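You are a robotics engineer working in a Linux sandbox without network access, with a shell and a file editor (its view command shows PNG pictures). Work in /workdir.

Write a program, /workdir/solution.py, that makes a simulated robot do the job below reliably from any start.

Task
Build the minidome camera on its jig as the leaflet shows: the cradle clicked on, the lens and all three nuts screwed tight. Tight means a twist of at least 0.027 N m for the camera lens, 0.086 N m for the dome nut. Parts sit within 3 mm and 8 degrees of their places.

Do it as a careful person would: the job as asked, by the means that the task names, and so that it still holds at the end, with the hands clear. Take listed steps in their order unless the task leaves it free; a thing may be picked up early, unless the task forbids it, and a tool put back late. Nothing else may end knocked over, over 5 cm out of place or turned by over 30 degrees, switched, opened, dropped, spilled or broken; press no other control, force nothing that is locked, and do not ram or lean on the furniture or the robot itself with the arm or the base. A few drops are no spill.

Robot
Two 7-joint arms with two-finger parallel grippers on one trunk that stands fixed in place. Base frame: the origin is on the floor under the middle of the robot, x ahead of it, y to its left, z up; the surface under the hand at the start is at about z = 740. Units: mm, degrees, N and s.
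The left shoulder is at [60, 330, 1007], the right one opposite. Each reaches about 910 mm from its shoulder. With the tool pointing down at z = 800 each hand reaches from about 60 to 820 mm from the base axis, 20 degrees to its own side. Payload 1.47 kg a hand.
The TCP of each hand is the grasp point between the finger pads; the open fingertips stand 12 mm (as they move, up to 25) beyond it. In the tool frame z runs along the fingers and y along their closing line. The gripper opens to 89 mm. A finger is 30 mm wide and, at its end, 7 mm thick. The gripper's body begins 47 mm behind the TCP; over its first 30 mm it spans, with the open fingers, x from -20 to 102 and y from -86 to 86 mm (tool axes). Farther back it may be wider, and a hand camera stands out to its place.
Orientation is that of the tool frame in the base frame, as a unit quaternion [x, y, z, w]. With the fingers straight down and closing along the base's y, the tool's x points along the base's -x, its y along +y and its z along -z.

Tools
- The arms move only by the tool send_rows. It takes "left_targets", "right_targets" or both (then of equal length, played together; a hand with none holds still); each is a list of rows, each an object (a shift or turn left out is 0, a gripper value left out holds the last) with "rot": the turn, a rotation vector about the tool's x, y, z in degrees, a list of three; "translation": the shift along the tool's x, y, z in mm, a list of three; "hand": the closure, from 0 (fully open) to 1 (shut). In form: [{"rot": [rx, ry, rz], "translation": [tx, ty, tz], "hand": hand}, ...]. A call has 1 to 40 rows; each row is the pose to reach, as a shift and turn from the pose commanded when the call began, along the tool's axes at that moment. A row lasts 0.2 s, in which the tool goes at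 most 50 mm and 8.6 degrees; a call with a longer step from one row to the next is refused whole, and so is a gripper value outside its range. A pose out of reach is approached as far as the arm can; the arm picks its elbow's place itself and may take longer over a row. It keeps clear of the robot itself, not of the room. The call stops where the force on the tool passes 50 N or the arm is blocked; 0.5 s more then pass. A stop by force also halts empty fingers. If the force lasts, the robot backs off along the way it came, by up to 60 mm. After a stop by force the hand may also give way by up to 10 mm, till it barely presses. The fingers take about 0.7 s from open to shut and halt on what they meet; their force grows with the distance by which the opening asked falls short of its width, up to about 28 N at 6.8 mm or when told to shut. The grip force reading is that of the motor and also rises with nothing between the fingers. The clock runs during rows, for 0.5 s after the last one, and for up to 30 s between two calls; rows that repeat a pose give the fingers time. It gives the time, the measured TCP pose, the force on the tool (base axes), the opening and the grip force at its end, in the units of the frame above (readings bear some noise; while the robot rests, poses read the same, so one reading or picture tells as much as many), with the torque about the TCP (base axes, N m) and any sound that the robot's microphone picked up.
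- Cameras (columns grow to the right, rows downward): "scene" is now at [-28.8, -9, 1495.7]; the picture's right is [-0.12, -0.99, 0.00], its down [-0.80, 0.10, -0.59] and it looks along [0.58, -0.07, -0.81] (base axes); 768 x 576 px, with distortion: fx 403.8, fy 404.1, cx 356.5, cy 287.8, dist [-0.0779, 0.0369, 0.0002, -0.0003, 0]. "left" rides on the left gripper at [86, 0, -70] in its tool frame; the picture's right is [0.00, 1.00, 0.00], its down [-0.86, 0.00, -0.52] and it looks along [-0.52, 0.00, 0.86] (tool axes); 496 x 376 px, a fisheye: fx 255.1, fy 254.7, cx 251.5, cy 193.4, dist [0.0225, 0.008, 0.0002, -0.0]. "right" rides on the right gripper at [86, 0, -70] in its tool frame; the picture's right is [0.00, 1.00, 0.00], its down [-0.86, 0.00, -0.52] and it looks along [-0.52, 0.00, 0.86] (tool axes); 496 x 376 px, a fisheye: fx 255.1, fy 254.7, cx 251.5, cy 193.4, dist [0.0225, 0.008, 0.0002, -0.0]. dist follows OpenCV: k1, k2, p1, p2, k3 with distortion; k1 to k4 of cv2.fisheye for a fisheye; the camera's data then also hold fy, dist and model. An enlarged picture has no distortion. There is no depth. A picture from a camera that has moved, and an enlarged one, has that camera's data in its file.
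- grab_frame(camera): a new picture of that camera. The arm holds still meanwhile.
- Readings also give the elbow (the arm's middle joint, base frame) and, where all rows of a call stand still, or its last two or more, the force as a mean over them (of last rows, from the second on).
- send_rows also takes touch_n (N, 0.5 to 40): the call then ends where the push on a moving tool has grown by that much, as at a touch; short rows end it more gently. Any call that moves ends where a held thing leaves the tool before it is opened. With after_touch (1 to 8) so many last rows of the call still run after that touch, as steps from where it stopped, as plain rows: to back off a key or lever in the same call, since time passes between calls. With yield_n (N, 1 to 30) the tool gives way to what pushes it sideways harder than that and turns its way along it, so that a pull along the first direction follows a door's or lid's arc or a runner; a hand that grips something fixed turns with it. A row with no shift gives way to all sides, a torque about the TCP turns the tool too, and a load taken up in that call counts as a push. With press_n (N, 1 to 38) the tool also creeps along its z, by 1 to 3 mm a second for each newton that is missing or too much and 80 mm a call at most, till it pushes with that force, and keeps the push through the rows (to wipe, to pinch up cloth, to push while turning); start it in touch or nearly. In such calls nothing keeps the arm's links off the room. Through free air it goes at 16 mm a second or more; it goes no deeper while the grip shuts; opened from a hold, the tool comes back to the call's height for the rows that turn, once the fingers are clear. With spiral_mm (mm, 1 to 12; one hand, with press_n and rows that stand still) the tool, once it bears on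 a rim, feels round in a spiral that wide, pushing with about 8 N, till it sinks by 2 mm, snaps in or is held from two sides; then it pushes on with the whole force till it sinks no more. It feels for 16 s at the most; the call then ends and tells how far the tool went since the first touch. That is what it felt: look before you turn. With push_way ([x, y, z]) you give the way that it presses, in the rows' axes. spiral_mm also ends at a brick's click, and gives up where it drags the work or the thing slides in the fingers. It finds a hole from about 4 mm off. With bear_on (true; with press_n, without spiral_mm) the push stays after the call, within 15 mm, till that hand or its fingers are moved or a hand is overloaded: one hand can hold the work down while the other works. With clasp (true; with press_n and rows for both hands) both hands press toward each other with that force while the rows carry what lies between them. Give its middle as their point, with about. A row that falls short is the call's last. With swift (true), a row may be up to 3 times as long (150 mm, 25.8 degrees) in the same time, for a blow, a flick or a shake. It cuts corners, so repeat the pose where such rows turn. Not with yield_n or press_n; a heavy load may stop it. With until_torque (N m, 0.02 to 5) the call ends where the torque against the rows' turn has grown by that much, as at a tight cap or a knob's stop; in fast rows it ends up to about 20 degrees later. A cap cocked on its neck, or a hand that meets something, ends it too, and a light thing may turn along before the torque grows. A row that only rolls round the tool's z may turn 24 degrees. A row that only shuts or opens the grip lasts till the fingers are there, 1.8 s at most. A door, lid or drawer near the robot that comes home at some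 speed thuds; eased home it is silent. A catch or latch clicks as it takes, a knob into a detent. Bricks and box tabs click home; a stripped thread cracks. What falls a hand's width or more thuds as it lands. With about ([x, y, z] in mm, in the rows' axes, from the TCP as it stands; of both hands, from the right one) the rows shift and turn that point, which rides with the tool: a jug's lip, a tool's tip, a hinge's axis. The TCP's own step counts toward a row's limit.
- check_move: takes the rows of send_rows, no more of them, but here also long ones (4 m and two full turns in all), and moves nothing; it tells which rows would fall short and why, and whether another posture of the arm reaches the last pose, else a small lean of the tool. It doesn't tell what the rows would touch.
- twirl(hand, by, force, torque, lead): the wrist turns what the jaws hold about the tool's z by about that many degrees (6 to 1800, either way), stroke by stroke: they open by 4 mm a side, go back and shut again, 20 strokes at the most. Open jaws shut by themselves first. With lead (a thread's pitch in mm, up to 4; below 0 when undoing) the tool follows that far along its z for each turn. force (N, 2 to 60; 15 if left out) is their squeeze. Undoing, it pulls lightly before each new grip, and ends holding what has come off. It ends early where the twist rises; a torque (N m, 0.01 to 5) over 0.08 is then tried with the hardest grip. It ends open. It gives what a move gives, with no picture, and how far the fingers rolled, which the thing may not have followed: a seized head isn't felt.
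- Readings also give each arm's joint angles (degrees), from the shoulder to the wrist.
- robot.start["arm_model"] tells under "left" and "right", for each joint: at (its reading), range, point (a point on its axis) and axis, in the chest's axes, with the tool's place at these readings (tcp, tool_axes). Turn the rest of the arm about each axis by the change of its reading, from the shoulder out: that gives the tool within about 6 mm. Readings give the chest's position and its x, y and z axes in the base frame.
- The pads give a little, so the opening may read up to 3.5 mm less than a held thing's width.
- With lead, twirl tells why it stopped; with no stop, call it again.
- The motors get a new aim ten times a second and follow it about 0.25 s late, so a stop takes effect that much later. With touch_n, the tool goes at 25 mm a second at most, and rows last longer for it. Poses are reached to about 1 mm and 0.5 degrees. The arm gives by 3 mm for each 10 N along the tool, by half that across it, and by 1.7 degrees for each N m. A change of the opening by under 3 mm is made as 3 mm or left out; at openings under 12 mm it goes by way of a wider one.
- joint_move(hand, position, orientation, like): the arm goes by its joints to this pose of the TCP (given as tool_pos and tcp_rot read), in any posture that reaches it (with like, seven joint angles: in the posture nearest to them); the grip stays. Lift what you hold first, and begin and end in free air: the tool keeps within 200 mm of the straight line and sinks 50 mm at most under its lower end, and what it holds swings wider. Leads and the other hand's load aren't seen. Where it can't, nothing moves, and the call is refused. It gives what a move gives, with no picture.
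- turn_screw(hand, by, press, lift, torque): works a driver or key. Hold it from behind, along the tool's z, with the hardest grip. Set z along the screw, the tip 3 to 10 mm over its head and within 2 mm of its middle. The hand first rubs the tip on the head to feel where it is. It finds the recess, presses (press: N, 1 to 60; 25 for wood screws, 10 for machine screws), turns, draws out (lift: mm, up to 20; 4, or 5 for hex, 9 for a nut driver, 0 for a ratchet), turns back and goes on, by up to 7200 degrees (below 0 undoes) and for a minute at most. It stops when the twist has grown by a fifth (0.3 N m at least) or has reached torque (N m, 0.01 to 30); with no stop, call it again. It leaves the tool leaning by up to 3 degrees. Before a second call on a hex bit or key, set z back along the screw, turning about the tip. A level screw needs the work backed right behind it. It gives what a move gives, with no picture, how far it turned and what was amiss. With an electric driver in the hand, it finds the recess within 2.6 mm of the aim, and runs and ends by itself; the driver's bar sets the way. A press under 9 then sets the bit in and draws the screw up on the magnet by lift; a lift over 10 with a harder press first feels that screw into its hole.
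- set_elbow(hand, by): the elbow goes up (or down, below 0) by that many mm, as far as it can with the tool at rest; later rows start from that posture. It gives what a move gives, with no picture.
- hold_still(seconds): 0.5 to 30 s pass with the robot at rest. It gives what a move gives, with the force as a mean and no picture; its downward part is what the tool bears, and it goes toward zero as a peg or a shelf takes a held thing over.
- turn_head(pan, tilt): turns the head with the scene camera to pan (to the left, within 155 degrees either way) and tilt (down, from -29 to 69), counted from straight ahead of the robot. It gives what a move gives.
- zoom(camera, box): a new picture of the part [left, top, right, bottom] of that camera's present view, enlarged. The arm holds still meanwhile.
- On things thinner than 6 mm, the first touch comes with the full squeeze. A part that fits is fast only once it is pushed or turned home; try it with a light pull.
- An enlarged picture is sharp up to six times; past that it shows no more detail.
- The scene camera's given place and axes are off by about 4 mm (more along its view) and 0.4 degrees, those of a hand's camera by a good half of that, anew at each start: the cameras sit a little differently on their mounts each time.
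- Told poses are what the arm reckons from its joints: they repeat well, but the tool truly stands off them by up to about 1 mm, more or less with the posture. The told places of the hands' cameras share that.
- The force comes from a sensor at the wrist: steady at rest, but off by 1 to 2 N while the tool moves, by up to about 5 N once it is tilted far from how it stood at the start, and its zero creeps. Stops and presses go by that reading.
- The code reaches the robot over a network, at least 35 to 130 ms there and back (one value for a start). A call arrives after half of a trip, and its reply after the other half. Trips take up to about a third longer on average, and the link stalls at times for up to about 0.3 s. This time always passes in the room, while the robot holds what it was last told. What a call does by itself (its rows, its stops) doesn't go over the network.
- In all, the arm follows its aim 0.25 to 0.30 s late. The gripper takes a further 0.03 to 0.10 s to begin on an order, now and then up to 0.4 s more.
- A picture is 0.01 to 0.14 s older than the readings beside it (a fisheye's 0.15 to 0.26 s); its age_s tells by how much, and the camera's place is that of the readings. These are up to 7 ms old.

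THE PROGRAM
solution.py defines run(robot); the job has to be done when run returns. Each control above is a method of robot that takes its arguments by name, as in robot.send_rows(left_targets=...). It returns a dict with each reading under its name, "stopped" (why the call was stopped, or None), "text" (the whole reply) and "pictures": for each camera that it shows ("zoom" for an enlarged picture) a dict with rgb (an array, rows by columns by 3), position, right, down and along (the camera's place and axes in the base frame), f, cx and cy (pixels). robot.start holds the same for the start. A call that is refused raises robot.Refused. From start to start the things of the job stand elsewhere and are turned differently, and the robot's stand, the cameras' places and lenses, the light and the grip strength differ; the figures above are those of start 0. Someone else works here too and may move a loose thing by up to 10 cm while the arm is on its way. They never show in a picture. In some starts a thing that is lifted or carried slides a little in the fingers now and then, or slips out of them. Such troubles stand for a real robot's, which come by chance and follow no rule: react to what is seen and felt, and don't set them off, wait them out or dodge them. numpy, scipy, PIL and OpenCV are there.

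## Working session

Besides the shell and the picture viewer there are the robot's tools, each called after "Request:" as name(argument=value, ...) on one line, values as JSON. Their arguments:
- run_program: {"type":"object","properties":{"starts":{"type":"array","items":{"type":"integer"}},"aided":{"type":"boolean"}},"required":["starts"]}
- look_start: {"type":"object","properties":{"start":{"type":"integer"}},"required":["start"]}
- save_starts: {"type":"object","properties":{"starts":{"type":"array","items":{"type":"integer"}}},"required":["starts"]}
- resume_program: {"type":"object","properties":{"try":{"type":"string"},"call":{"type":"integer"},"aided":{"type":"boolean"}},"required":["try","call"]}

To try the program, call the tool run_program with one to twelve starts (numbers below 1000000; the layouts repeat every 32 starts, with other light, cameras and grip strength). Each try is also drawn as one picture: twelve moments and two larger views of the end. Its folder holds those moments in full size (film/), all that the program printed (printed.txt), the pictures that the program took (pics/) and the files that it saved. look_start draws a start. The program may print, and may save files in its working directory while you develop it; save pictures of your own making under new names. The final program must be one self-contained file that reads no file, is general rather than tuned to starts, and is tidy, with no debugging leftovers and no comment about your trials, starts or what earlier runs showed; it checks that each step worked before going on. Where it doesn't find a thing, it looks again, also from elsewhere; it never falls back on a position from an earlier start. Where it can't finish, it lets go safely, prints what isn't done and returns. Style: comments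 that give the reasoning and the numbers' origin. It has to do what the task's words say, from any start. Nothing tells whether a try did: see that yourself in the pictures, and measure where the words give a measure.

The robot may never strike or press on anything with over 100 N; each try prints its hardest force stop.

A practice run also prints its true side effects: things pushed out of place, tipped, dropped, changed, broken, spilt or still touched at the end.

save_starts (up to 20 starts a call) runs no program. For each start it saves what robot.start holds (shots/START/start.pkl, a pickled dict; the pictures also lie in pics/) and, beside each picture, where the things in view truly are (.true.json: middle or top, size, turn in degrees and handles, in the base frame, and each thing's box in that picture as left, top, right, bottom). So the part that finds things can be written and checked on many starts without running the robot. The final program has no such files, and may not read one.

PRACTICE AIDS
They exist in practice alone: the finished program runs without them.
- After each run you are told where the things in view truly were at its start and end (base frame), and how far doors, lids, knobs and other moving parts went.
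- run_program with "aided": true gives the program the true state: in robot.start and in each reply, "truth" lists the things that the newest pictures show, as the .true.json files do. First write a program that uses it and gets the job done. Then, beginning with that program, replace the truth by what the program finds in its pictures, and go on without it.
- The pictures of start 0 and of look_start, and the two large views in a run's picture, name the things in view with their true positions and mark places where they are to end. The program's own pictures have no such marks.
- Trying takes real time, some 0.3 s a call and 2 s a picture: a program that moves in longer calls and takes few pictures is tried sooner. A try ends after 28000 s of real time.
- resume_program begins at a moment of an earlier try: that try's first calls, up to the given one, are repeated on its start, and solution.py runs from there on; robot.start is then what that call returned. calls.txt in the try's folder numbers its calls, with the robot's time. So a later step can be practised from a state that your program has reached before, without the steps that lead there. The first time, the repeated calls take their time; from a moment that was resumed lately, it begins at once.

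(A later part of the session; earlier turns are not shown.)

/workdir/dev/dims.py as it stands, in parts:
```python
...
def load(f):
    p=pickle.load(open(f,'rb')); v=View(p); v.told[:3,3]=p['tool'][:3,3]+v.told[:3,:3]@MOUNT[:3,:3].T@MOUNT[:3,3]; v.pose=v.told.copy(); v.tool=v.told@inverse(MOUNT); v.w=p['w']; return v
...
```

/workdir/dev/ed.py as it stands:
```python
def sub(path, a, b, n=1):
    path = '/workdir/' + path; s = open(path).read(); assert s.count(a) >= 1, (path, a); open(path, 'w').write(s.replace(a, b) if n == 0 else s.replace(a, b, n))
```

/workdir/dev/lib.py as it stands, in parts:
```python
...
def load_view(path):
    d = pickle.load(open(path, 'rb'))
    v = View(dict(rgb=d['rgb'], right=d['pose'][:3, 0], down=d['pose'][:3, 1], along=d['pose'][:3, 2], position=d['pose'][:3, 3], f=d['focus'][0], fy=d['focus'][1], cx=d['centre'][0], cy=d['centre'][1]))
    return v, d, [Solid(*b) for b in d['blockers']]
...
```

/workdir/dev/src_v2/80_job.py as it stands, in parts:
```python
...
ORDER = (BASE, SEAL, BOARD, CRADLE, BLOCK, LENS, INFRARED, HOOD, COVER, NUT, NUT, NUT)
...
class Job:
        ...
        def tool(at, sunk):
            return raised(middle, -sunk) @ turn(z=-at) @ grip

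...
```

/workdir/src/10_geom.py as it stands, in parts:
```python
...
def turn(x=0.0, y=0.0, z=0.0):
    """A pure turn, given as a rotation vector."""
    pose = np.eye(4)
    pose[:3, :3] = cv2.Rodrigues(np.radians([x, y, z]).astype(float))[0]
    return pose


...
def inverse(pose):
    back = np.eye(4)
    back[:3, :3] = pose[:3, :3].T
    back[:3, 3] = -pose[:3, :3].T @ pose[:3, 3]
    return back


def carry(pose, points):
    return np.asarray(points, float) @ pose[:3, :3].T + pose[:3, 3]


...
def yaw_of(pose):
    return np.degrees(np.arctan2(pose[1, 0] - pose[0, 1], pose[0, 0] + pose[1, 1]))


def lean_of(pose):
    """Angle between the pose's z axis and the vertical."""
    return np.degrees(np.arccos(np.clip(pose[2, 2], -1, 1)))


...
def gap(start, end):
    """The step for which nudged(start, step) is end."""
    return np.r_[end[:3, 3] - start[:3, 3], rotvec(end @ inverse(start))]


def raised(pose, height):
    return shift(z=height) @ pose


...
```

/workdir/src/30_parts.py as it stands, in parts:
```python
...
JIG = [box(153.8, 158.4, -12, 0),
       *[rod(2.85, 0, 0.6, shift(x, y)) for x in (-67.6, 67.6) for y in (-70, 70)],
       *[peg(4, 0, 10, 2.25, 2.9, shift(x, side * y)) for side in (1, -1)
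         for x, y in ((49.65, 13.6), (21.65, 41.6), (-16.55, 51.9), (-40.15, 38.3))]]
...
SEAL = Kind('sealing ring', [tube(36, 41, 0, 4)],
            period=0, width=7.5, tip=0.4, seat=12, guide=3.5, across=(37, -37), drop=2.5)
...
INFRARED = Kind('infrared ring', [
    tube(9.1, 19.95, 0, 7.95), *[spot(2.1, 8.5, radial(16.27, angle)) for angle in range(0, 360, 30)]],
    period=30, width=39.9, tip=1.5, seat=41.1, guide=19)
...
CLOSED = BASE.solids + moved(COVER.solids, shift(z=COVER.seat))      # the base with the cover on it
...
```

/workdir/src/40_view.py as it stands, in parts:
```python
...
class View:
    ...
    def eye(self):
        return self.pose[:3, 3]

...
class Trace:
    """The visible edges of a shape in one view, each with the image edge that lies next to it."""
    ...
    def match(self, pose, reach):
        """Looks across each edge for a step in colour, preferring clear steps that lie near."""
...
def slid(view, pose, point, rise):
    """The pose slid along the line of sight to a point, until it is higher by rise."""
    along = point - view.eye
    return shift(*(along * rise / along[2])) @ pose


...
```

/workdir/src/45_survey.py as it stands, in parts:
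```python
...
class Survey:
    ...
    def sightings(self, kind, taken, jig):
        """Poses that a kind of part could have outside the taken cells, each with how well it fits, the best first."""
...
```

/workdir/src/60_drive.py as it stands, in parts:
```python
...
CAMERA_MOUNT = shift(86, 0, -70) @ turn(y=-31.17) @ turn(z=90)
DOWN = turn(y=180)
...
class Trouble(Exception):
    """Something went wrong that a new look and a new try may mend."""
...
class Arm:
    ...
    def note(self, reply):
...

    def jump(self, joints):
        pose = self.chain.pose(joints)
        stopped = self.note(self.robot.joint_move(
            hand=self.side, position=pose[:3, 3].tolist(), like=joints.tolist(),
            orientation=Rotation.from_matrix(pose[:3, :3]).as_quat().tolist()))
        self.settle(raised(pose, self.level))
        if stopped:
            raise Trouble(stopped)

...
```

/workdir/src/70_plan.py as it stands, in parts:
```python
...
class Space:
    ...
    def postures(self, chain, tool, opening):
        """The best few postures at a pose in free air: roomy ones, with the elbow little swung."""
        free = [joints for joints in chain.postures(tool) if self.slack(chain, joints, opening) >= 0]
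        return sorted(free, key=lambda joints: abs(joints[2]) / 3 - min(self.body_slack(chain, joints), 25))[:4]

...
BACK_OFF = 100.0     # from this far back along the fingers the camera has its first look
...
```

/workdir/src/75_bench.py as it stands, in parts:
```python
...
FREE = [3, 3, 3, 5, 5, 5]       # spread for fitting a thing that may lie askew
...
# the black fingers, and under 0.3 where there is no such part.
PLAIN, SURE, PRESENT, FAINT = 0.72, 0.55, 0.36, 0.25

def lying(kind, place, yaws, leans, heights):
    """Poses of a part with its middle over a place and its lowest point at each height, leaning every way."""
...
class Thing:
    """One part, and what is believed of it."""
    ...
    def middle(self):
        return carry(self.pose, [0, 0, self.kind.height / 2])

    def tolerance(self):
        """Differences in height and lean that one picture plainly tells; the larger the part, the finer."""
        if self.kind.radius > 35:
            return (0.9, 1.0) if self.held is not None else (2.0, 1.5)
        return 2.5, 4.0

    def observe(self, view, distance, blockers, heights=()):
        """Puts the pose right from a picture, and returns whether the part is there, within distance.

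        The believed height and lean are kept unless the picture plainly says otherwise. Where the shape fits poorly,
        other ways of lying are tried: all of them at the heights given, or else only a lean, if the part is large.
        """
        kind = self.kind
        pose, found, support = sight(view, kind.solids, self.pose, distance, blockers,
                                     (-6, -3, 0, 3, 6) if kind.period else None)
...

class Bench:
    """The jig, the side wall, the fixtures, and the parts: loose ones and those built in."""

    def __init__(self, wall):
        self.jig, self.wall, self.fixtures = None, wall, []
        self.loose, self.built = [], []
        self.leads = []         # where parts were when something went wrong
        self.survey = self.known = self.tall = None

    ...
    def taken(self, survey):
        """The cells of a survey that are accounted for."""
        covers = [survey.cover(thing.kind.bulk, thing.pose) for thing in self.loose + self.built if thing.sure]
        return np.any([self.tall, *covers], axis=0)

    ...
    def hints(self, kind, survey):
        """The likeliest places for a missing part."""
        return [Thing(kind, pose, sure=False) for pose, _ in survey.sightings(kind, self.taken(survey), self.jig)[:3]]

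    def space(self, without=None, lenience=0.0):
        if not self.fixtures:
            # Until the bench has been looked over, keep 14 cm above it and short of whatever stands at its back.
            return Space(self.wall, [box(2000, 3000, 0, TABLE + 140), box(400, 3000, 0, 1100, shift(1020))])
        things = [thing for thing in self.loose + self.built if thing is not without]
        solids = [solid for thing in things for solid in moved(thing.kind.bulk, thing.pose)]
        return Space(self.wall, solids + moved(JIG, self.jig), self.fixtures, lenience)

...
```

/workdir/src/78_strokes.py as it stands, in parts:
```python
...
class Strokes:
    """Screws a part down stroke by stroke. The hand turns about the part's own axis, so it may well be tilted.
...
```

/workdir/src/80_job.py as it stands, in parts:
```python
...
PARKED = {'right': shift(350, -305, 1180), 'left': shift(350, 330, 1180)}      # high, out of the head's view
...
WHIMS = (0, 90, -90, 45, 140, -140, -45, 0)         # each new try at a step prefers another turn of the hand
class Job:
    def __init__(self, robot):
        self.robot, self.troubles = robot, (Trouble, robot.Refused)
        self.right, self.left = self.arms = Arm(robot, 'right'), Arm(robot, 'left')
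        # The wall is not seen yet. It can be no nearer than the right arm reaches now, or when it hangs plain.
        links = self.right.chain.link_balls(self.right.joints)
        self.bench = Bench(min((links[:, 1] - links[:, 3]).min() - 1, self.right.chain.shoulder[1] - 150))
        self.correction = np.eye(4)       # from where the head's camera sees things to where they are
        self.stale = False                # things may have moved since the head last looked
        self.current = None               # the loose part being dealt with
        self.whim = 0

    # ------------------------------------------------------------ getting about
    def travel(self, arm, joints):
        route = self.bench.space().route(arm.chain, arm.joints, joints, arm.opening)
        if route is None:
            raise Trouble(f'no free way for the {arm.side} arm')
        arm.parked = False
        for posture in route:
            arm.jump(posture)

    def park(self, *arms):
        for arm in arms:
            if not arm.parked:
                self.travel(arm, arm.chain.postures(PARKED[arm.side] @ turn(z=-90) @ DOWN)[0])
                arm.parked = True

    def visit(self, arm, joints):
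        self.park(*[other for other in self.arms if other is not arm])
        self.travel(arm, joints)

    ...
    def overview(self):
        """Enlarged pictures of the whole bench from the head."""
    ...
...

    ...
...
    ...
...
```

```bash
                arm.grip(FULLY_OPEN)
                return arm
        return None

    # ------------------------------------------------------------ getting ready

    def overview(self):
        """Enlarged pictures of the whole bench from the head."""
        self.park(self.left, self.right)
        self.robot.turn_head(pan=-8 + (self.whim / 10 if self.bench.survey is None else 0), tilt=50)
        whole = View(self.robot.grab_frame(camera='scene')['pictures']['scene'])
        windows = [whole.window(np.array([x, y, TABLE]), radius)
                   for x, radius in ((430, 185), (760, 200)) for y in (-480, -170, 140, 400)]
        views = [View(self.robot.zoom(camera='scene', box=window)['pictures']['zoom']) for window in windows]
        for view in views:
            view.pose = self.correction @ view.pose
        return views

    def find_jig(self):
        """The head's camera is off by up to 2 cm on the bench; the hand's camera tells by how much, at the jig."""
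        bench, arm = self.bench, self.right
        views = self.overview()
        survey = Survey(views)
        seen, support = survey.jig()
        if support < PRESENT:
            raise Trouble('the jig is not to be seen')
        bench.wall = survey.wall(seen)
        over = shift(seen[0, 3] - 110, seen[1, 3] + 30, TABLE + 200) @ turn(z=-30 - abs(self.whim) / 5) @ DOWN
        self.visit(arm, arm.chain.postures(over)[0])
        arm.calibrate()
        bench.jig, _, support = sight(arm.look(seen[:3, 3], 125), JIG, seen, 30, arm.hand_solids(), turns=(0,))
        if support < PRESENT:
            raise Trouble("the hand's camera does not make out the jig")
        self.correction = bench.jig @ inverse(seen)
        for view in views:
            view.pose = self.correction @ view.pose
        bench.take_stock(views)
        self.stale = False

    def feel_bench(self, arm):
        """Touches the bench near the jig: the heights that an arm reckons are off by up to a millimetre."""
        aim = self.bench.jig[:2, 3] + [-abs(self.whim), self.whim]
        spot = min(self.bench.free_spots(arm, 20), key=lambda spot: norm(spot - aim))
        opening = 20.0
        on_bench = upright([*spot, TABLE + tip_depth(opening)], 180) @ DOWN
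        self.visit(arm, arm.chain.postures(raised(on_bench, BACK_OFF))[0])
        if not arm.calibrate():
            raise Trouble(f'the {arm.side} camera does not make out the fingers')
        arm.go(raised(on_bench, 25), opening, rest=0)
        arm.feel(raised(on_bench, 5), 3, mm=5)
        arm.feel(raised(on_bench, -4), 3)
        error = on_bench[2, 3] - arm.tool[2, 3]
        if abs(error) > 3:
            raise Trouble(f'the bench was felt {error:.1f} mm from where it should be')
        arm.level, arm.aim = arm.level + error, raised(arm.aim, error)
        self.withdraw(arm)

    # ------------------------------------------------------------ finding parts

    def examine(self, arm, thing, distance, heights=()):
        """Looks at a thing with the hand's camera. Returns whether it is within distance of its believed place."""
        view = arm.look(thing.middle(), thing.kind.radius + distance + 10)
        return thing.observe(view, distance, arm.hand_solids() + self.bench.blockers(thing.middle(), thing), heights)

    def peer(self, thing):
        """Makes sure of a doubtful part, from close by. Returns whether it is there."""
        bench = self.bench
        bench.loose = [other for other in bench.loose if other.sure or other.kind is not thing.kind]
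        arm = self.overlook(thing.pose[:3, 3], BACK_OFF + 30)
        if arm and self.examine(arm, thing, 40, bench.rests(thing)):
            thing.sure = True
            bench.loose.insert(0, thing)
            bench.map_fixtures()
        return thing.sure

    def whereabouts(self, kind):
        """Where a part may be: where the head saw it, where it was lost, and what only the hands' cameras see."""
        bench = self.bench
        yield from bench.in_the_way()
        yield from [thing for thing in bench.loose if thing.kind is kind and thing.sure]
        yield from [Thing(kind, lead.pose, sure=False, level=False) for lead in bench.leads if lead.kind is kind][:-3:-1]
        yield from bench.hints(kind, bench.survey)
        for place in itertools.product((450, 750), (-300, 0, 300), (TABLE,)):
            arm = self.overlook(np.array(place), 220)
            if arm:
                yield from bench.hints(kind, Survey([arm.look(np.array(place), 220)]))

    def find(self, kind):
        """The part to deal with next: one that is in the way on the jig, or else one of this kind."""
        if self.stale or not any(thing.kind is kind and thing.sure for thing in self.bench.loose):
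            self.bench.take_stock(self.overview())
            self.stale = False
        for thing in self.whereabouts(kind):
            if thing.sure or self.peer(thing):
                return thing
        raise Trouble(f'the {kind.name} is nowhere to be seen')

    # ------------------------------------------------------------ taking and carrying

    def plan_to_seat(self, thing):
        kind, seat, space = thing.kind, self.bench.seat_of(thing.kind), self.bench.space(thing)
        goals = [seat @ turn(z=yaw) for yaw in range(0, 360, kind.period or 15)]
        # The fingers pass between the studs with the sealing ring, and stay beside the dome with a nut.
        every = {SEAL: 60, NUT: 180}.get(kind)

        def suits(tool):
            return every is None or abs(wrapped(yaw_of(inverse(seat) @ tool @ DOWN), every)) < 8

        if not kind.period:
            thing.pose = thing.pose @ turn(z=yaw_of(seat) - yaw_of(thing.pose))
        for tilt, arm in itertools.product(TILTS[:{SEAL: 9, NUT: 7}.get(kind, 3)], self.arms):
            plan = best_plan(arm, space, thing, grasps(kind, tilt), goals, kind.guide + HOVER, self.whim, suits)
            if plan:
                return plan
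        return None

    def plan_to_bench(self, thing):
        """A plan that puts the part on a free spot from where the right hand can take it straight down."""
        kind = thing.kind
        goals = [upright([*spot, TABLE], yaw_of(thing.pose) + yaw)
                 for spot in self.bench.free_spots(self.right, kind.radius, thing) for yaw in (0, 60, -60)]
        for lenience in (0.0, FINGER_MARGIN + 0.5):
            space = self.bench.space(thing, lenience)
            for tilt, arm in itertools.product((*TILTS, 40, -40, 50, -50), self.nearest(thing.pose[:3, 3])):
                plan = best_plan(arm, space, thing, grasps(kind, tilt), goals, 10.0, self.whim)
                if plan:
                    return plan
        raise Trouble(f'no way to take the {kind.name}')

    def take(self, thing, plan):
        """Looks twice on the way down, and grips. Returns False if what it sees calls for another plan."""
        arm, kind, bench = plan.arm, thing.kind, self.bench
        clear, level = kind.height - kind.tip, thing.level      # that far back, the fingertips are above the part
        self.visit(arm, plan.joints)
        arm.grip(gape(kind))
        for distance, back in ((16, clear + 8), (5, clear + 3)):
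            if not self.examine(arm, thing, distance, bench.rests(thing)):
                raise Trouble(f'the {kind.name} is not where it was')
            space, at_part = bench.space(thing, plan.lenience + 1), thing.pose @ plan.hold
            if (thing.level != level or bench.is_home(thing) or space.finger_slack(at_part, gape(kind)) < 0
                    or not space.allows(arm.chain, arm.joints, errand(space, thing, plan.hold, plan.goal, plan.hover))):
                self.withdraw(arm)
                bench.map_fixtures()
                return False
            arm.go(at_part @ shift(z=-back), rest=2 if distance > 5 else 0)
        arm.feel(at_part, 6, mm=4)
        if norm(gap(arm.tool, at_part)[:3]) > 1.5:
            raise Trouble(f'the fingers met something at the {kind.name}')
        arm.grip(*kind.grips)
        arm.load, thing.held = thing, inverse(arm.tool) @ thing.pose
        thing.held[1, 3] = inverse(plan.hold)[1, 3]      # the fingers have drawn it to their middle
        thing.haven = plan.goal if plan.hover == 10 else thing.pose
        return True

    def move(self, arm, poses, **options):
        """Leads the load through poses."""
        thing = arm.load
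        try:
            if arm.holds():
                arm.follow([pose @ inverse(thing.held) for pose in poses], **options)
        finally:
            thing.pose = arm.tool @ thing.held
        if not arm.holds():
            raise Trouble(f'the fingers, at {arm.opening:.1f} mm, do not hold the {thing.kind.name}')

    def bring(self, arm, end):
        thing = arm.load
        self.move(arm, carrying(self.bench.space(thing), thing, inverse(thing.held), end), rest=2)

    def lower(self, arm, goal, height):
        """Feels the load down to a height above its goal. Returns the height that it got to."""
        thing = arm.load
        arm.feel(raised(goal, height) @ inverse(thing.held))
        thing.pose = arm.tool @ thing.held
        return thing.pose[2, 3] - goal[2, 3]

    def let_go(self, arm, thing):
        arm.grip(gape(thing.kind))
        arm.load = thing.held = None
        arm.go(raised(arm.aim, thing.kind.height - thing.kind.tip + 15), mm=15, rest=2)

    def set_down(self, arm):
        """Puts the load down at its haven."""
        thing = arm.load
        self.bring(arm, raised(thing.haven, 10))
        self.lower(arm, thing.haven, -3)
        thing.pose, thing.level = thing.haven, True
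        self.let_go(arm, thing)
        self.withdraw(arm)

    # ------------------------------------------------------------ putting parts together

    def align(self, arm, goal):
        """Sees the load and what takes it in one picture. Returns the goal anew."""
        thing, bench = arm.load, self.bench
        kind, hand = thing.kind, arm.hand_solids()
        view = arm.look(goal[:3, 3] + [0, 0, kind.guide + HOVER / 2 + kind.height / 3], kind.radius + 24)
        thing.pose, thing.level = arm.tool @ thing.held, True
        if not thing.observe(view, 5, hand) or lean_of(thing.pose) > 10:
            raise Trouble(f'the {kind.name} is not in the fingers as it was taken')
        thing.held = inverse(arm.tool) @ thing.pose
        before = bench.seat_of(kind)
        under = None if kind is BASE else bench.under(kind)
        if under is None:
            pose, _, support = sight(view, JIG, bench.jig, 4, hand + bench.blockers(thing.middle()))
            bench.jig = pose if support > PRESENT else bench.jig
        else:
            solids, blockers = ((CLOSED, thing.solids()) if kind is NUT
                                else (under.kind.solids, bench.blockers(under.middle(), under)))
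            pose, _, support = sight(view, solids, under.pose, 4, hand + blockers, (0,) if under.kind.period else None)
            under.pose = pose if support > PRESENT else under.pose
        return bench.seat_of(kind) @ inverse(before) @ goal

    def insert(self, arm, goal):
        """Feels the load down into its seat. If it stands on the rim, it looks again, and then tries round about."""
        thing = arm.load
        kind = thing.kind
        stop = max(kind.drop, kind.proud) + (1.0 if kind is LENS else 2.0)      # the lens has but 2 mm of lead-in
        around = [*polar(1.0, np.arange(0, 360, 90)).T, *polar(2.0, np.arange(0, 360, 60)).T]
        for number, offset in enumerate([(0, 0), (0, 0), *around]):
            if number < 2:
                goal = self.align(arm, goal)
            aim = shift(*offset) @ goal
            self.move(arm, between(arm.aim @ thing.held, raised(aim, kind.guide + 3), mm=4))
            if self.lower(arm, aim, kind.drop or -2) < stop:
                break
            self.move(arm, between(thing.pose, raised(aim, kind.guide + (3 if number else HOVER)), mm=5), rest=2)
        else:
            raise Trouble(f'the {kind.name} does not go in')
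        arm.load = None       # from here on it stays where it is, whatever happens
        if kind.thread:
            arm.go(raised(arm.aim @ thing.held, -0.5) @ turn(z=-FIRST_TURN) @ inverse(thing.held))
        self.let_go(arm, thing)
        thing.pose, thing.level = raised(aim, kind.proud), True
        if not self.examine(arm, thing, 4):
            raise Trouble(f'the {kind.name} is not where it was put')
        self.withdraw(arm)

    def mount(self, kind):
        """Puts a part in its place. One that is out of reach for that, askew or in the way goes to the bench first."""
        for _ in range(10):
            thing = self.current = self.find(kind)
            if self.bench.is_home(thing):
                self.bench.build_in(thing)
                self.current = None
                return thing
            to_seat = thing.kind is kind and thing.level and self.plan_to_seat(thing)
            plan = to_seat or self.plan_to_bench(thing)
            if not self.take(thing, plan):
                continue
            if to_seat:
                self.bring(plan.arm, raised(plan.goal, plan.hover))
                self.insert(plan.arm, plan.goal)
            else:
                self.set_down(plan.arm)
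        raise Trouble(f'the {kind.name} does not get to its place')

    def stand_by(self, thing, home, holds, opening, swings):
        """Brings the fingers just above a built-in part and sights it. holds gives the hand's poses for a tilt."""
        space = self.bench.space(thing)
        for tilt, arm, swing in itertools.product(TILTS[:7], self.arms, swings):
            stance = best_stance(arm, space, home, holds(tilt), opening, swing, self.whim)
            if stance:
                self.visit(arm, stance.joints)
                arm.go(raised(home @ stance.hold, 24), opening, rest=2)
                self.inspect(arm, thing)
                home[:2, 3] = thing.pose[:2, 3]
                return stance
        raise Trouble(f'no way to get at the {thing.kind.name}')

    def inspect(self, arm, thing):
        """Sights a built-in part. Returns whether it is as high as it should be, and level."""
        believed = thing.pose.copy()
        there = self.examine(arm, thing, 4)
        believed[:2, 3], as_believed = thing.pose[:2, 3], thing.level
        thing.pose, thing.level = believed, True
        if not there:
            raise Trouble(f'the {thing.kind.name} is not in its place')
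        return as_believed

    def home_of(self, thing):
        return raised(thing.pose, self.bench.jig[2, 3] + thing.kind.seat - thing.pose[2, 3])

    def click(self, cradle):
        """Presses the cradle's rim with the fingertips; in the grip it would slide before it snaps, at about 22 N."""
        opening, home = 21.3, self.home_of(cradle)      # that opening puts the middle of each fingertip on the rim
        stance = self.stand_by(cradle, home, lambda tilt: [pinch(opening, CRADLE.height, way, tilt) for way in SIDES],
                               opening, swings=(0,))
        arm, on_rim = stance.arm, home @ stance.hold
        arm.go(raised(on_rim, 7), rest=0)
        arm.feel(raised(on_rim, -2), 3, mm=2)
        press = {'push_way': (-on_rim[2, :3]).round(3).tolist()}
        for force in (26, 35):
            arm.follow([arm.aim], rest=9, press_n=force, yield_n=2, **press)
            snapped = 'snap' in arm.heard
            if snapped:
                break
        for force in (14, 2):      # eased off, as the wrist would otherwise spring sideways
            arm.follow([arm.aim], rest=6, press_n=force, yield_n=1, **press)
        proud = arm.tool[2, 3] - on_rim[2, 3]
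        self.withdraw(arm)
        if not snapped and proud > CRADLE.proud / 2:
            raise Trouble('the sensor cradle has not clicked on')
        cradle.pose = home

    def screw(self, thing, tight):
        """Runs a lens or nut down and, if asked, tightens it. Returns how far the tightening turned it."""
        kind, home = thing.kind, self.home_of(thing)

        def holds(tilt):
            if kind is LENS:
                return grasps(kind, tilt)
            # Set 4 mm outward, the turning fingers keep clear of the dome.
            return [shift(4) @ pinch(kind.width, kind.tip, way, tilt) for way in (0, 180)]

        stance = self.stand_by(thing, home, holds, kind.width + AJAR, kind.thread.swings)
        arm, strokes, turned = stance.arm, Strokes(stance, thing, home), 0.0
        arm.feel(strokes.tool(0), 6, mm=4)
        if norm(gap(arm.tool, strokes.tool(0))[:3]) > 1.5:
            raise Trouble(f'the fingers met something at the {kind.name}')
        # The count is spent first: strokes that are cut short must not be made twice.
        blind, thing.free_turn, thing.pose = thing.free_turn, 0, raised(home, 0.3)
        strokes.run_down(blind)
        if tight:
            turned = strokes.tighten()
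        arm.play(strokes.arc(0, strokes.ajar, step=25.1), swift=True)
        arm.go(raised(arm.aim, 24), rest=2)
        if tight and not self.inspect(arm, thing):
            raise Trouble(f'the {kind.name} is tight but not home')
        self.withdraw(arm)
        return turned

    # ------------------------------------------------------------ the whole of it

    def recover(self):
        """Frees the hands: a load goes back to where it can lie, and the fingers open and rise."""
        self.stale = True
        if self.current:
            self.bench.leads.append(Thing(self.current.kind, self.current.pose))
            self.current = None
        for arm in self.arms:
            if arm.holds():
                self.set_down(arm)
            elif not arm.parked:
                self.release(arm)

    def release(self, arm):
        arm.grip(min(arm.opening + AJAR, FULLY_OPEN))
        arm.load = None
        self.withdraw(arm)

    def persist(self, step, *details):
        """Carries out a step, and after any trouble frees the hands and begins it anew."""
        for number, self.whim in enumerate(WHIMS):
            try:
                if number:
                    self.recover()
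                return step(*details)
            except self.troubles as trouble:
                print('Trouble:', trouble)
        raise Trouble('no further way to try')

    def build(self, to_do):
        """Follows the leaflet, striking each step off the list when it is done."""
        self.persist(self.find_jig)
        for arm in self.arms:
            self.persist(self.feel_bench, arm)
        for kind in ORDER:
            thing = self.persist(self.mount, kind)
            if kind is CRADLE:
                self.persist(self.click, thing)
            if kind.thread:
                # A nut tightened alone would lever the cover up, so all three are only run down at first.
                self.persist(self.screw, thing, kind is LENS)
            to_do.pop(0)
        # Each nut presses the cover down and may ease the others: go round until none of them takes up much more.
        steady = 0
        for nut in self.bench.built[-3:] * 4:
            steady = steady + 1 if self.persist(self.screw, nut, True) < 40 else 1
            if steady == 3:
                return to_do.pop(0)

    def leave(self):
        """Takes the hands away; what one still holds is put down, at its haven or else straight below."""
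        with contextlib.suppress(*self.troubles):
            self.recover()
        for arm in self.arms:
            with contextlib.suppress(*self.troubles):
                if arm.holds():
                    arm.feel(raised(arm.aim, TABLE - arm.aim[2, 3]), mm=4)
                    self.release(arm)
            with contextlib.suppress(*self.troubles):
                self.park(arm)


def run(robot):
    job = Job(robot)
    to_do = [f'the {kind.name}' for kind in ORDER] + ['tightening the nuts']
    try:
        job.build(to_do)
    except Trouble as trouble:
        print('Stopped:', trouble)
    job.leave()
    print('Not done: ' + ', '.join(to_do) if to_do else 'The camera is built.')
E
python3 dev/build.py && awk 'length>120{print FILENAME": "FNR": "length}' src/*.py
```

```text
1852 lines
src/80_job.py: 136: 121
```

```bash
cd /workdir && cat > /tmp/edit2.py <<'E'
import sys; sys.path.insert(0, '/workdir/dev')
from ed import sub
B, J = 'src/75_bench.py', 'src/80_job.py'
sub(B, "PLAIN, SURE, PRESENT, FAINT = 0.72, 0.55, 0.36, 0.25", "PLAIN, SURE, PRESENT, FAINT = 0.72, 0.52, 0.36, 0.25")
s = open('/workdir/' + B).read()
a, b = s.index('    def observe('), s.index('class Bench')
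s = s[:a] + '''    def observe(self, view, distance, blockers, rests=()):
        """Puts the pose right from a picture, and returns whether the part is there, within distance.

        The believed height and lean are kept unless the picture plainly says otherwise. Where the shape fits poorly,
        a large part is tried leaning; a loose one is tried every way up, at all the heights where it may rest.
        """
        kind, loose = self.kind, len(rests) > 0
        pose, found, support = sight(view, kind.solids, self.pose, distance, blockers,
                                     (-6, -3, 0, 3, 6) if kind.period else None)
        free, share = fit(view, kind.solids, found, FREE, blockers)
        slight = np.degrees(np.arcsin(np.minimum(np.array([3, 7, 14]) / (2 * kind.radius), 0.5)))     # an edge lifted
        any_yaw = np.arange(0, kind.period or 1, 10)
        batches = [(any_yaw, [0]), (None, slight), ([0], [90]), (any_yaw, [180])]
        for yaws, leans in batches if loose else batches[1:1 + kind.large]:
            if share < PLAIN:
                if yaws is None:
                    yaws = [yaw_of(pose), yaw_of(free)] if kind.period and loose else [yaw_of(pose)]
                poses = lying(kind, self.middle(), yaws, leans, rests if loose else [pose[2, 3]])
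                other, agreeing = locate(view, kind.solids, poses, distance + 4, FREE, blockers, keep=6)
                if agreeing > share + 0.08:
                    free, share = other, agreeing
        height, lean = self.tolerance()
        differs = abs(free[2, 3] - self.bias - pose[2, 3]) > height or lean_of(inverse(pose) @ free) > lean
        askew = share > support - 0.03 and (differs or not self.level)
        if (share if askew else support) < (SURE if loose else PRESENT):
            return False
        if askew:
            self.pose, self.level = slid(view, free, carry(free, [0, 0, kind.height / 2]), -self.bias), False
        else:
            self.pose = pose
            self.bias = np.clip(found[2, 3] - pose[2, 3], -2, 2) if loose else self.bias
        return True


''' + s[b:]
s = s.replace("        if not self.fixtures:\n", "        if self.survey is None:\n")
s = s.replace('''        return [Thing(kind, pose, sure=False) for pose, _ in survey.sightings(kind, self.taken(survey), self.jig)[:3]]
''', '''        return [Thing(kind, pose, sure=False)
                for pose, support in survey.sightings(kind, self.taken(survey), self.jig)[:3] if support > FAINT]
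''')
open('/workdir/' + B, 'w').write(s)
sub(J, '''    def examine(self, arm, thing, distance, heights=()):''', '''    def examine(self, arm, thing, distance, rests=()):''')
sub(J, "thing), heights)", "thing), rests)")
sub(J, "        thing.haven = plan.goal if plan.hover == 10 else thing.pose\n", "")
sub(J, '''            if to_seat:
                self.bring''', '''            thing.haven = thing.pose if to_seat else plan.goal
            if to_seat:
                self.bring''')
sub(J, '''        yield from [Thing(kind, lead.pose, sure=False, level=False) for lead in bench.leads if lead.kind is kind][:-3:-1]
''', '''        for lead in [lead for lead in reversed(bench.leads) if lead.kind is kind][:3]:
            yield Thing(kind, lead.pose, sure=False, level=False)
''')
sub(J, '''        for number, self.whim in enumerate(WHIMS):
            try:''', '''        for number, whim in enumerate(WHIMS):
            self.whim = whim
            try:''')
sub(J, "self.robot.turn_head(pan=-8 + (self.whim / 10 if self.bench.survey is None else 0), tilt=50)", "self.robot.turn_head(pan=self.pan, tilt=50)")
sub(J, '''        bench, arm = self.bench, self.right
        views = self.overview()
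''', '''        bench, arm = self.bench, self.right
        self.pan = -8 + self.whim / 10
        views = self.overview()
''')
sub(J, "        self.whim = 0\n", "        self.whim = self.pan = 0\n")
sub(J, "self.travel(arm, arm.chain.postures(PARKED[arm.side] @ turn(z=-90) @ DOWN)[0])", "self.travel(arm, arm.posture(PARKED[arm.side] @ turn(z=-90) @ DOWN))")
sub(J, "self.visit(arm, arm.chain.postures(over)[0])", "self.visit(arm, arm.posture(over))")
sub(J, "self.visit(arm, arm.chain.postures(raised(on_bench, BACK_OFF))[0])", "self.visit(arm, arm.posture(raised(on_bench, BACK_OFF)))")
sub('src/60_drive.py', '''    def jump(self, joints):''', '''    def posture(self, pose):
        """The plainest posture at a pose."""
        for joints in self.chain.postures(pose):
            return joints
        raise Trouble(f'the {self.side} arm does not reach {pose[:3, 3].round()}')

    def jump(self, joints):''')
sub(J, '''        print('Stopped:', trouble)
    job.leave()
    print('Not done: ' + ', '.join(to_do) if to_do else 'The camera is built.')''', '''        print('Stopped:', trouble)
    finally:
        job.leave()
        print('Not done: ' + ', '.join(to_do) if to_do else 'The camera is built.')''')
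E
python3 /tmp/edit2.py
cat > dev/tap.py <<'E'
# ---- development taps (not part of the final program)
import pickle, time, traceback, os, io
np.set_printoptions(precision=2, suppress=True, linewidth=200)
class Tap:
    def __init__(self, robot, first=0):
        self.real, self.start, self.Refused, self.n, self.last, self.truth, self.t = robot, robot.start, robot.Refused, first, None, None, 0
    def __getattr__(self, name):
        def call(**k):
            o = getattr(self.real, name)(**k); self.n += 1; self.t = o.get('t', self.t)
            if name in ('zoom', 'grab_frame'):
                self.truth = o.get('truth'); return o
            h = k.get('hand') or ('left' if 'left_targets' in k else 'right')
            rows = k.get(h + '_targets'); extra = {a: b for a, b in k.items() if not a.endswith('targets') and a not in ('hand', 'position', 'orientation', 'like')}
            what = '%d rows%s' % (len(rows), ' hand %.2f' % rows[-1]['hand'] if 'hand' in rows[-1] else '') if rows else name
            dq = ' dq %.0f' % np.abs(np.array(o[h + '_joint angles']) - k['like']).max() if 'like' in k else ''
            print('  %3d %5.0fs %s %s %s%s -> %s F%s Tz%.3f w%.1f/%.0f %s' % (self.n, o['t'], h[0], what, extra or '', dq, o[h + '_tool_pos'], o[h + '_force'], o[h + '_ft_torque'][2], o[h + '_width'], o[h + '_finger_force'], (o['stopped'] or '').replace('the force on the tool changed by as much as was asked; the commanded pose now lies on the row\'s line, as far along as the tool got', 'TOUCH')[:150]), *['%s=%s' % (a, b) for a, b in o.items() if a.replace(h + '_', '') not in KNOWN and not a.startswith(('left_', 'right_', 'left j', 'right j', 'stopped'))])
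            self.last = o
            return o
        return call
KNOWN = 'stopped,text,t,tool_pos,tcp_rot,force,ft_torque,width,finger_force,joint angles,elbow,chest position,chest axes,head pan, tilt,pictures,truth'.split(',') + ['head pan, tilt']
NAMES = {id(k.solids): k.name.split()[-1] if k is not INFRARED else 'ir' for k in ORDER}; NAMES[id(JIG)] = 'jig'; NAMES[id(CLOSED)] = 'closed'
SHOTS, TAP, KEEP, STOP, T0, _depth, _seen = {}, [], False, 99, time.time(), [0], []
def _record(view, solids, before, pose, blockers, **more):
    name = NAMES.get(id(solids), 'other'); n = TAP[0].n
    im = SHOTS.setdefault(n, np.ascontiguousarray((255 * (view.rgb[::-1, ::-1, ::-1] / 255.) ** .7).astype(np.uint8)))
    for old in [k for k in SHOTS if k < n]: del SHOTS[old]
    t = Trace(view, solids, pose, blockers, 7); t.match(pose, 1.5)
    for p, w, o in zip(t.pixels, t.weight, t.offset):
        cv2.circle(im, tuple(np.round((view.size - 1 - p) * 16).astype(int)), 16, (0, 255, 0) if w > 0 and abs(o) < 1.2 else (0, 0, 255), -1, cv2.LINE_AA, 4)
    cv2.putText(im, str(n), (4, 24), 0, .8, (255, 0, 255), 2); cv2.imwrite('o%03d.jpg' % n, im)
    if KEEP: pickle.dump(dict(rgb=view.rgb, pose=view.pose, focus=view.focus, centre=view.centre, name=name, at=pose, before=before, blockers=[(s.profile, s.at, s.core, s.square) for s in blockers], **more), open('v%03d_%s.pkl' % (n, name), 'wb'))
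_sight, _locate, _fit = sight, locate, fit
def sight(view, solids, pose, distance, blockers, *a, **k):
    _depth[0] += 1; out = _sight(view, solids, pose, distance, blockers, *a, **k); _depth[0] -= 1
    if _depth[0]: _seen.append(('L', out[1], out[2])); return out
    _record(view, solids, pose, out[1], blockers)
    print('      sight %d %s %s moved %s rise %.2f sup %.2f' % (TAP[0].n, NAMES.get(id(solids)), out[0][:3, 3], gap(pose, out[0])[[0, 1, 5]], out[1][2, 3] - pose[2, 3], out[2])); return out
def locate(view, solids, *a, **k):
    _depth[0] += 1; out = _locate(view, solids, *a, **k); _depth[0] -= 1
    if _depth[0] == 1 and a[2] is FREE: _seen.append(('S', *out))
    if not _depth[0] and view.silhouettes: print('      calibrate %.2f %s' % (out[1], gap(inverse(CAMERA_MOUNT), out[0])))
    return out
def fit(view, solids, pose, spread, *a, **k):
    out = _fit(view, solids, pose, spread, *a, **k)
    if _depth[0] == 1: _seen.append(('F', *out))
    return out
_observe = Thing.observe
def observe(self, view, distance, blockers, rests=()):
    before, state, c0 = self.pose.copy(), dict(level=self.level, bias=self.bias, held=self.held, rests=rests, distance=distance), time.process_time(); _seen.clear()
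    _depth[0] += 1; ok = _observe(self, view, distance, blockers, rests); _depth[0] -= 1
    _depth[0] += 2; _record(view, self.kind.solids, before, slid(view, self.pose, self.middle(), self.bias) if ok else max(_seen, key=lambda s: s[2])[1], blockers, **state); _depth[0] -= 2
    print('      see %d %s %s %s%s %s moved %s | %s | %.1fs' % (TAP[0].n, NAMES[id(self.kind.solids)], 'held' if self.held is not None else 'loose' if len(rests) else 'set', 'ok' if ok else 'MISSING', '' if self.level else ' ASKEW %.1f' % lean_of(self.pose), self.pose[:3, 3], gap(before, self.pose)[[0, 1, 2, 5]],
          ' '.join('%s %.2f z%+.1f' % (w, s, p[2, 3] - before[2, 3]) + (' l%.1f' % lean_of(inverse(before) @ p) if w != 'L' else '') for w, p, s in _seen), time.process_time() - c0))
    return ok
Thing.observe = observe
KINDS = {k.name: k for k in ORDER}
class _P(pickle.Pickler):
    def persistent_id(self, o): return o.name if isinstance(o, Kind) else None
class _U(pickle.Unpickler):
    def persistent_load(self, name): return KINDS[name]
def save_state(job, name):
    b = job.bench; d = dict(n=TAP[0].n, jig=b.jig, wall=b.wall, loose=[vars(t) for t in b.loose], built=[vars(t) for t in b.built], corr=job.correction, pan=job.pan, arms=[(a.mount, a.level, a.parked) for a in job.arms])
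    if name.startswith('0'): d.update(fixtures=[(h, m.astype(np.float16)) for h, m in b.fixtures], start={k: v for k, v in TAP[0].start.items() if k != 'truth'})
    _P(open('state_%s.pkl' % name, 'wb')).dump(d)
def read_state(folder, name):
    import glob
    d = _U(open(glob.glob('/workdir/runs/%s/state_0*.pkl' % folder.split('+')[0])[0], 'rb')).load(); d.update(_U(open('/workdir/runs/%s/state_%s.pkl' % (folder.split('+')[-1], name), 'rb')).load())
    return d
def fill_state(job, d):
    def thing(v): t = Thing(v['kind'], v['pose']); vars(t).update(v); return t
    b = job.bench; b.jig, b.wall, b.fixtures, b.survey = d['jig'], d['wall'], [(h, m.astype(float)) for h, m in d['fixtures']], True
    b.loose, b.built, job.correction, job.pan, job.stale = [thing(v) for v in d['loose']], [thing(v) for v in d['built']], d['corr'], d['pan'], True
    for a, m in zip(job.arms, d['arms']): a.mount, a.level, a.parked = m
def load_state(robot, folder, name):
    d = read_state(folder, name); tap = Tap(robot, d['n']); now = robot.start; tap.start = d['start']; TAP[:] = [tap]; job = Job(tap); fill_state(job, d)
    o = now if 'right_tool_pos' in now else tap.hold_still(seconds=0.5)
    for a in job.arms: a.note(o); a.aim = a.tool.copy()
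    return job
class Enough(Exception): pass
_persist = Job.persist
def persist(self, step, *details):
    b = self.bench
    if step.__name__ == 'mount':
        if len(b.built) >= STOP: save_state(self, '%d_stop' % len(b.built)); raise Enough
        save_state(self, '%d_%s' % (len(b.built), NAMES[id(details[0].solids)]))
    print('==', step.__name__, *[NAMES[id(getattr(d, 'kind', d).solids)] if isinstance(d, (Thing, Kind)) else getattr(d, 'side', d) for d in details], 'after call', TAP[0].n, 't %.0f real %.0f' % (TAP[0].t, time.time() - T0))
    out = _persist(self, step, *details)
    if step.__name__ == 'screw': print('   TURNED %.0f' % out)
    if step.__name__ == 'feel_bench': print('   level %.2f' % details[0].level)
    return out
Job.persist = persist
_stock = Bench.take_stock
def take_stock(self, views):
    _stock(self, views); print('   stock', ' '.join('%s%s(%.0f,%.0f)' % (NAMES[id(t.kind.solids)], '' if t.sure else '?', *t.pose[:2, 3]) for t in self.loose), 'MISSING' * (len(self.loose) + len(self.built) < 12), 'wall %.0f' % self.wall)
    im = (self.survey.rgb * .8).astype(np.uint8)
    for (h, m), c in zip(self.fixtures, ((0, 255, 0), (255, 255, 0), (255, 0, 0))): im[(m == 0) ^ ndimage.binary_erosion(m == 0, iterations=2)] = c
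    cv2.imwrite('map%03d.jpg' % TAP[0].n, im[::-1, ::-1, ::-1])
Bench.take_stock = take_stock
_lower = Job.lower
def lower(self, arm, goal, height):
    h = _lower(self, arm, goal, height); print('      lowered to %.1f' % h); return h
Job.lower = lower
_twist = Strokes.twist
def twist(self):
    t = _twist(self); print('        twist %.3f at %.0f' % (t, self.angle)); return t
Strokes.twist = twist
_best_plan, _best_stance = best_plan, best_stance
def best_plan(arm, space, thing, *a, **k):
    t0 = time.process_time(); p = _best_plan(arm, space, thing, *a, **k)
    if p: print('   plan', arm.side, 'tilt %.0f' % lean_of(p.hold @ DOWN), '%.1fs' % (time.process_time() - t0), 'yaw', round(yaw_of(thing.pose @ p.hold @ DOWN)), '->', round(yaw_of(p.goal @ p.hold @ DOWN)), 'goal', p.goal[:3, 3], p.joints.round(), 'lenient' * bool(p.lenience))
    return p
def best_stance(arm, space, pose, *a, **k):
    p = _best_stance(arm, space, pose, *a, **k)
    if p: print('   stance', arm.side, 'tilt %.0f' % lean_of(p.hold @ DOWN), 'swing', p.swing, 'yaw', round(yaw_of(pose @ p.hold @ DOWN)), p.joints.round())
    return p
_run = run
def run(robot):
    global T0
    T0 = time.time(); TAP.append(Tap(robot))
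    try: _run(TAP[0])
    except Enough: pass
    except Exception: print('CRASH', traceback.format_exc()[-900:])
    print('END t %.0f real %.0f' % (TAP[0].t, time.time() - T0))
E
cat > dev/offline.py <<'E'
"""offline Job from saved states: exec(open('dev/offline.py').read()); job = offline_job('025_start9', '9_stop')"""
__file__ = '/workdir/dev/lib.py'
exec(open('/workdir/dev/lib.py').read())
_t = open('/workdir/dev/tap.py').read(); exec(_t[_t.index('KINDS = '):_t.index('def load_state')])
def offline_job(folder, name):
    d = read_state(folder, name)
    class R: start = d['start']; Refused = KeyError
    job = Job(R); fill_state(job, d); return job
E
python3 dev/build.py && awk 'length>120{print FILENAME": "FNR": "length}' src/*.py
cat > /tmp/t1.py <<'E'
exec(open('/workdir/dev/offline.py').read())
K = {(k.name.split()[-1] if k is not INFRARED else 'ir'): k for k in ORDER}
for f in sorted(glob.glob('runs/018_start0/v*.pkl') + glob.glob('runs/018_start9/v*.pkl') + glob.glob('runs/020*/v*.pkl')+ glob.glob('runs/021*/v2[0-4]*.pkl')):
    v, d, bl = load_view(f)
    if d['name'] not in K: continue
    k = K[d['name']]; t = Thing(k, d['before']); z = d['before'][2, 3]
    mode = 'loose' if z < 741 or (k is SEAL and z < 753) else 'held' if z > 752 + k.seat + k.guide + 3 else 'set'
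    if mode == 'held': t.held = np.eye(4); t.bias = 0.4
    t0 = time.time(); ok = t.observe(v, 5, bl, np.arange(740, 762, 7) if mode == 'loose' else ())
    print(f[5:], mode, ok, '' if t.level else 'ASKEW', 'lean %.1f' % lean_of(t.pose), t.pose[:3, 3], 'old', d['at'][:3, 3], '%.1fs' % (time.time() - t0))
E
python3 /tmp/t1.py
```

```text
1864 lines
018_start0/v037_base.pkl loose True  lean 0.0 [451.51 -52.72 740.  ] old [451.68 -52.71 740.4 ] 0.8s
018_start0/v039_base.pkl loose True  lean 0.0 [451.1  -52.38 740.  ] old [451.42 -52.37 740.48] 0.9s
018_start0/v045_base.pkl held True  lean 0.1 [648.5  -39.73 776.09] old [648.22 -39.72 776.38] 0.8s
018_start0/v052_base.pkl set True  lean 0.0 [648.65 -39.4  752.  ] old [648.39 -39.39 752.41] 0.9s
018_start0/v057_ring.pkl loose True  lean 0.0 [748.31 151.92 752.  ] old [748.29 152.1  751.64] 0.2s
018_start0/v059_ring.pkl loose True  lean 0.0 [747.93 152.61 752.  ] old [747.95 152.38 752.27] 0.1s
018_start0/v064_base.pkl set True  lean 0.0 [648.21 -38.3  752.  ] old [648.21 -38.23 751.91] 0.9s
018_start0/v064_ring.pkl held True ASKEW lean 1.4 [648.27 -38.58 780.56] old [648.09 -39.73 782.16] 0.1s
018_start0/v071_ring.pkl set True ASKEW lean 2.7 [649.12 -40.35 765.81] old [648.98 -39.76 762.61] 0.8s
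018_start0/v075_board.pkl loose True  lean 0.0 [606.77 178.11 740.  ] old [606.86 178.25 740.38] 0.3s
018_start0/v077_board.pkl loose True  lean 0.0 [606.48 177.84 740.  ] old [606.38 177.66 739.73] 0.4s
018_start0/v082_base.pkl set True  lean 0.0 [648.54 -38.48 752.  ] old [648.58 -38.48 752.06] 1.0s
018_start0/v082_board.pkl held True  lean 0.3 [647.55 -38.45 786.09] old [646.64 -38.66 784.82] 0.4s
018_start0/v089_board.pkl set True  lean 0.0 [648.71 -38.5  764.  ] old [647.56 -38.48 762.34] 0.5s
018_start0/v094_cradle.pkl loose True  lean 0.0 [539.81  69.87 740.  ] old [540.21  69.88 740.86] 0.2s
018_start0/v096_cradle.pkl set False  lean 8.0 [539.81  69.87 747.  ] old [541.96  82.53 755.6 ] 0.2s
018_start9/v038_base.pkl loose True  lean 0.0 [434.21  47.87 740.  ] old [434.23  47.85 739.92] 0.8s
018_start9/v040_base.pkl loose True  lean 0.0 [434.58  47.89 740.  ] old [434.4   48.06 740.31] 0.8s
018_start9/v045_base.pkl held True  lean 0.4 [646.44 -41.63 775.88] old [646.39 -41.63 775.83] 0.8s
018_start9/v052_base.pkl set True  lean 0.0 [646.65 -39.49 752.  ] old [646.66 -39.49 752.02] 0.8s
018_start9/v057_ring.pkl loose True  lean 0.0 [747.71 151.35 752.  ] old [747.72 151.26 752.18] 0.2s
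018_start9/v059_ring.pkl loose True  lean 0.0 [747.99 151.69 752.  ] old [748.02 151.36 752.39] 0.1s
018_start9/v064_base.pkl set True  lean 0.0 [647.47 -38.6  752.  ] old [647.5  -39.09 752.63] 0.9s
018_start9/v064_ring.pkl held True  lean 0.2 [646.68 -39.15 781.93] old [646.71 -39.65 782.46] 0.1s
018_start9/v071_ring.pkl set True  lean 0.0 [647.61 -39.04 764.  ] old [647.64 -39.3  764.35] 0.1s
018_start9/v075_board.pkl loose False  lean 0.0 [636.49 234.78 740.  ] old [639.25 239.46 739.81] 3.1s
018_start9/v077_board.pkl loose True  lean 0.0 [639.09 239.26 740.  ] old [639.29 239.31 739.73] 0.4s
018_start9/v082_base.pkl set True  lean 0.0 [647.8 -39.3 752. ] old [647.99 -39.3  752.28] 1.0s
018_start9/v082_board.pkl held True  lean 0.2 [647.66 -38.74 783.8 ] old [647.29 -38.73 783.36] 1.0s
018_start9/v089_board.pkl set True  lean 0.0 [647.93 -39.89 764.  ] old [647.45 -39.91 763.3 ] 0.5s
018_start9/v093_cradle.pkl loose True  lean 0.0 [566.3  288.56 740.  ] old [566.43 288.39 740.46] 0.3s
018_start9/v095_cradle.pkl loose True  lean 0.0 [566.35 289.15 740.  ] old [566.72 288.74 740.69] 0.3s
018_start9/v100_board.pkl set True  lean 0.0 [648.6  -38.48 764.  ] old [648.6  -38.42 763.91] 1.6s
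018_start9/v100_cradle.pkl held True  lean 0.3 [649.38 -39.79 788.8 ] old [649.39 -40.4  789.42] 0.2s
018_start9/v108_cradle.pkl set True  lean 0.0 [649.24 -38.02 766.  ] old [649.27 -39.34 767.79] 0.5s
018_start9/v118_block.pkl loose True  lean 0.0 [572.15 184.76 740.  ] old [572.61 184.98 741.16] 0.2s
018_start9/v120_block.pkl loose True  lean 0.0 [572.   185.32 740.  ] old [572.29 185.47 740.41] 0.2s
018_start9/v125_block.pkl held True  lean 0.3 [648.36 -38.22 798.7 ] old [648.85 -38.22 799.21] 0.1s
018_start9/v125_cradle.pkl set True  lean 0.0 [648.29 -39.87 766.  ] old [648.66 -39.85 766.59] 0.3s
018_start9/v132_block.pkl set True  lean 0.0 [648.58 -39.78 778.2 ] old [649.45 -39.75 779.36] 0.4s
018_start9/v137_lens.pkl loose True  lean 0.0 [ 678.86 -287.88  740.  ] old [ 679.59 -287.88  741.59] 0.1s
018_start9/v139_lens.pkl loose True  lean 0.0 [ 679.04 -287.8   740.  ] old [ 679.51 -287.81  740.62] 0.2s
018_start9/v144_block.pkl set True  lean 0.0 [648.28 -40.43 778.2 ] old [648.89 -40.08 779.2 ] 0.4s
018_start9/v144_lens.pkl held True  lean 0.2 [649.04 -40.03 812.1 ] old [649.21 -39.94 812.31] 0.1s
018_start9/v181_lens.pkl set True  lean 0.0 [647.78 -39.54 794.3 ] old [648.2  -39.87 795.01] 0.2s
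018_start9/v185_ir.pkl loose True  lean 0.0 [ 605.63 -360.14  740.  ] old [ 605.96 -360.18  740.74] 0.6s
018_start9/v187_ir.pkl loose True  lean 0.0 [ 605.8  -360.31  740.  ] old [ 606.26 -360.35  740.57] 0.7s
018_start9/v192_ir.pkl held True  lean 0.3 [648.65 -38.89 825.  ] old [649.16 -38.75 825.55] 0.4s
018_start9/v192_lens.pkl set True  lean 0.0 [647.55 -40.22 794.3 ] old [647.99 -40.1  794.96] 0.2s
018_start9/v199_ir.pkl set True  lean 0.0 [647.91 -40.07 793.1 ] old [648.46 -39.93 793.86] 0.8s
018_start9/v203_hood.pkl loose True  lean 0.0 [ 799.01 -297.29  740.  ] old [ 799.09 -297.29  740.26] 0.1s
018_start9/v205_hood.pkl loose True  lean 0.0 [ 799.14 -297.33  740.  ] old [ 799.39 -297.33  740.4 ] 0.1s
020_start9/v203_hood.pkl loose True  lean 0.0 [ 798.75 -297.29  740.  ] old [ 798.85 -297.29  740.34] 0.1s
020_start9/v205_hood.pkl loose True  lean 0.0 [ 799.14 -297.18  740.  ] old [ 799.38 -297.18  740.4 ] 0.2s
020_start9/v210_hood.pkl held True  lean 0.1 [646.27 -41.01 825.2 ] old [646.55 -40.85 825.65] 0.1s
020_start9/v210_lens.pkl set True ASKEW lean 0.6 [648.63 -39.76 796.97] old [648.62 -39.77 796.56] 0.2s
020_start9/v215_hood.pkl set True  lean 0.0 [648.46 -40.01 801.1 ] old [648.75 -39.84 801.71] 0.3s
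020_start9/v219_cover.pkl loose True  lean 0.0 [ 720.27 -195.96  740.  ] old [ 720.42 -195.91  740.4 ] 0.5s
020_start9/v221_cover.pkl loose True  lean 0.0 [ 720.47 -196.09  740.  ] old [ 720.73 -196.01  740.51] 0.5s
021_start9/v219_cover.pkl loose True  lean 0.0 [ 720.55 -196.1   740.  ] old [ 720.75 -196.03  740.51] 0.5s
021_start9/v221_cover.pkl loose True  lean 0.0 [ 720.65 -196.14  740.  ] old [ 720.9  -196.06  740.47] 0.5s
021_start9/v226_base.pkl set True  lean 0.0 [647.48 -40.17 752.  ] old [647.61 -40.12 752.25] 3.1s
021_start9/v226_cover.pkl held True  lean 0.2 [647.84 -38.97 797.9 ] old [647.89 -38.94 797.98] 0.4s
021_start9/v232_cover.pkl set True  lean 0.0 [647.74 -40.36 768.  ] old [647.86 -40.29 768.29] 0.8s
021_start9/v236_nut.pkl loose True  lean 0.0 [ 613.04 -276.13  740.  ] old [ 613.55 -276.13  741.16] 0.1s
021_start9/v238_nut.pkl loose True  lean 0.0 [ 613.55 -276.38  740.  ] old [ 613.81 -276.38  740.34] 0.1s
021_start9/v243_base.pkl set True ASKEW lean 2.6 [647.62 -40.13 755.23] old [647.31 -40.12 753.2 ] 4.7s
021_start9/v243_nut.pkl held True  lean 0.1 [701.18 -40.32 797.5 ] old [701.99 -40.33 798.41] 0.1s
```

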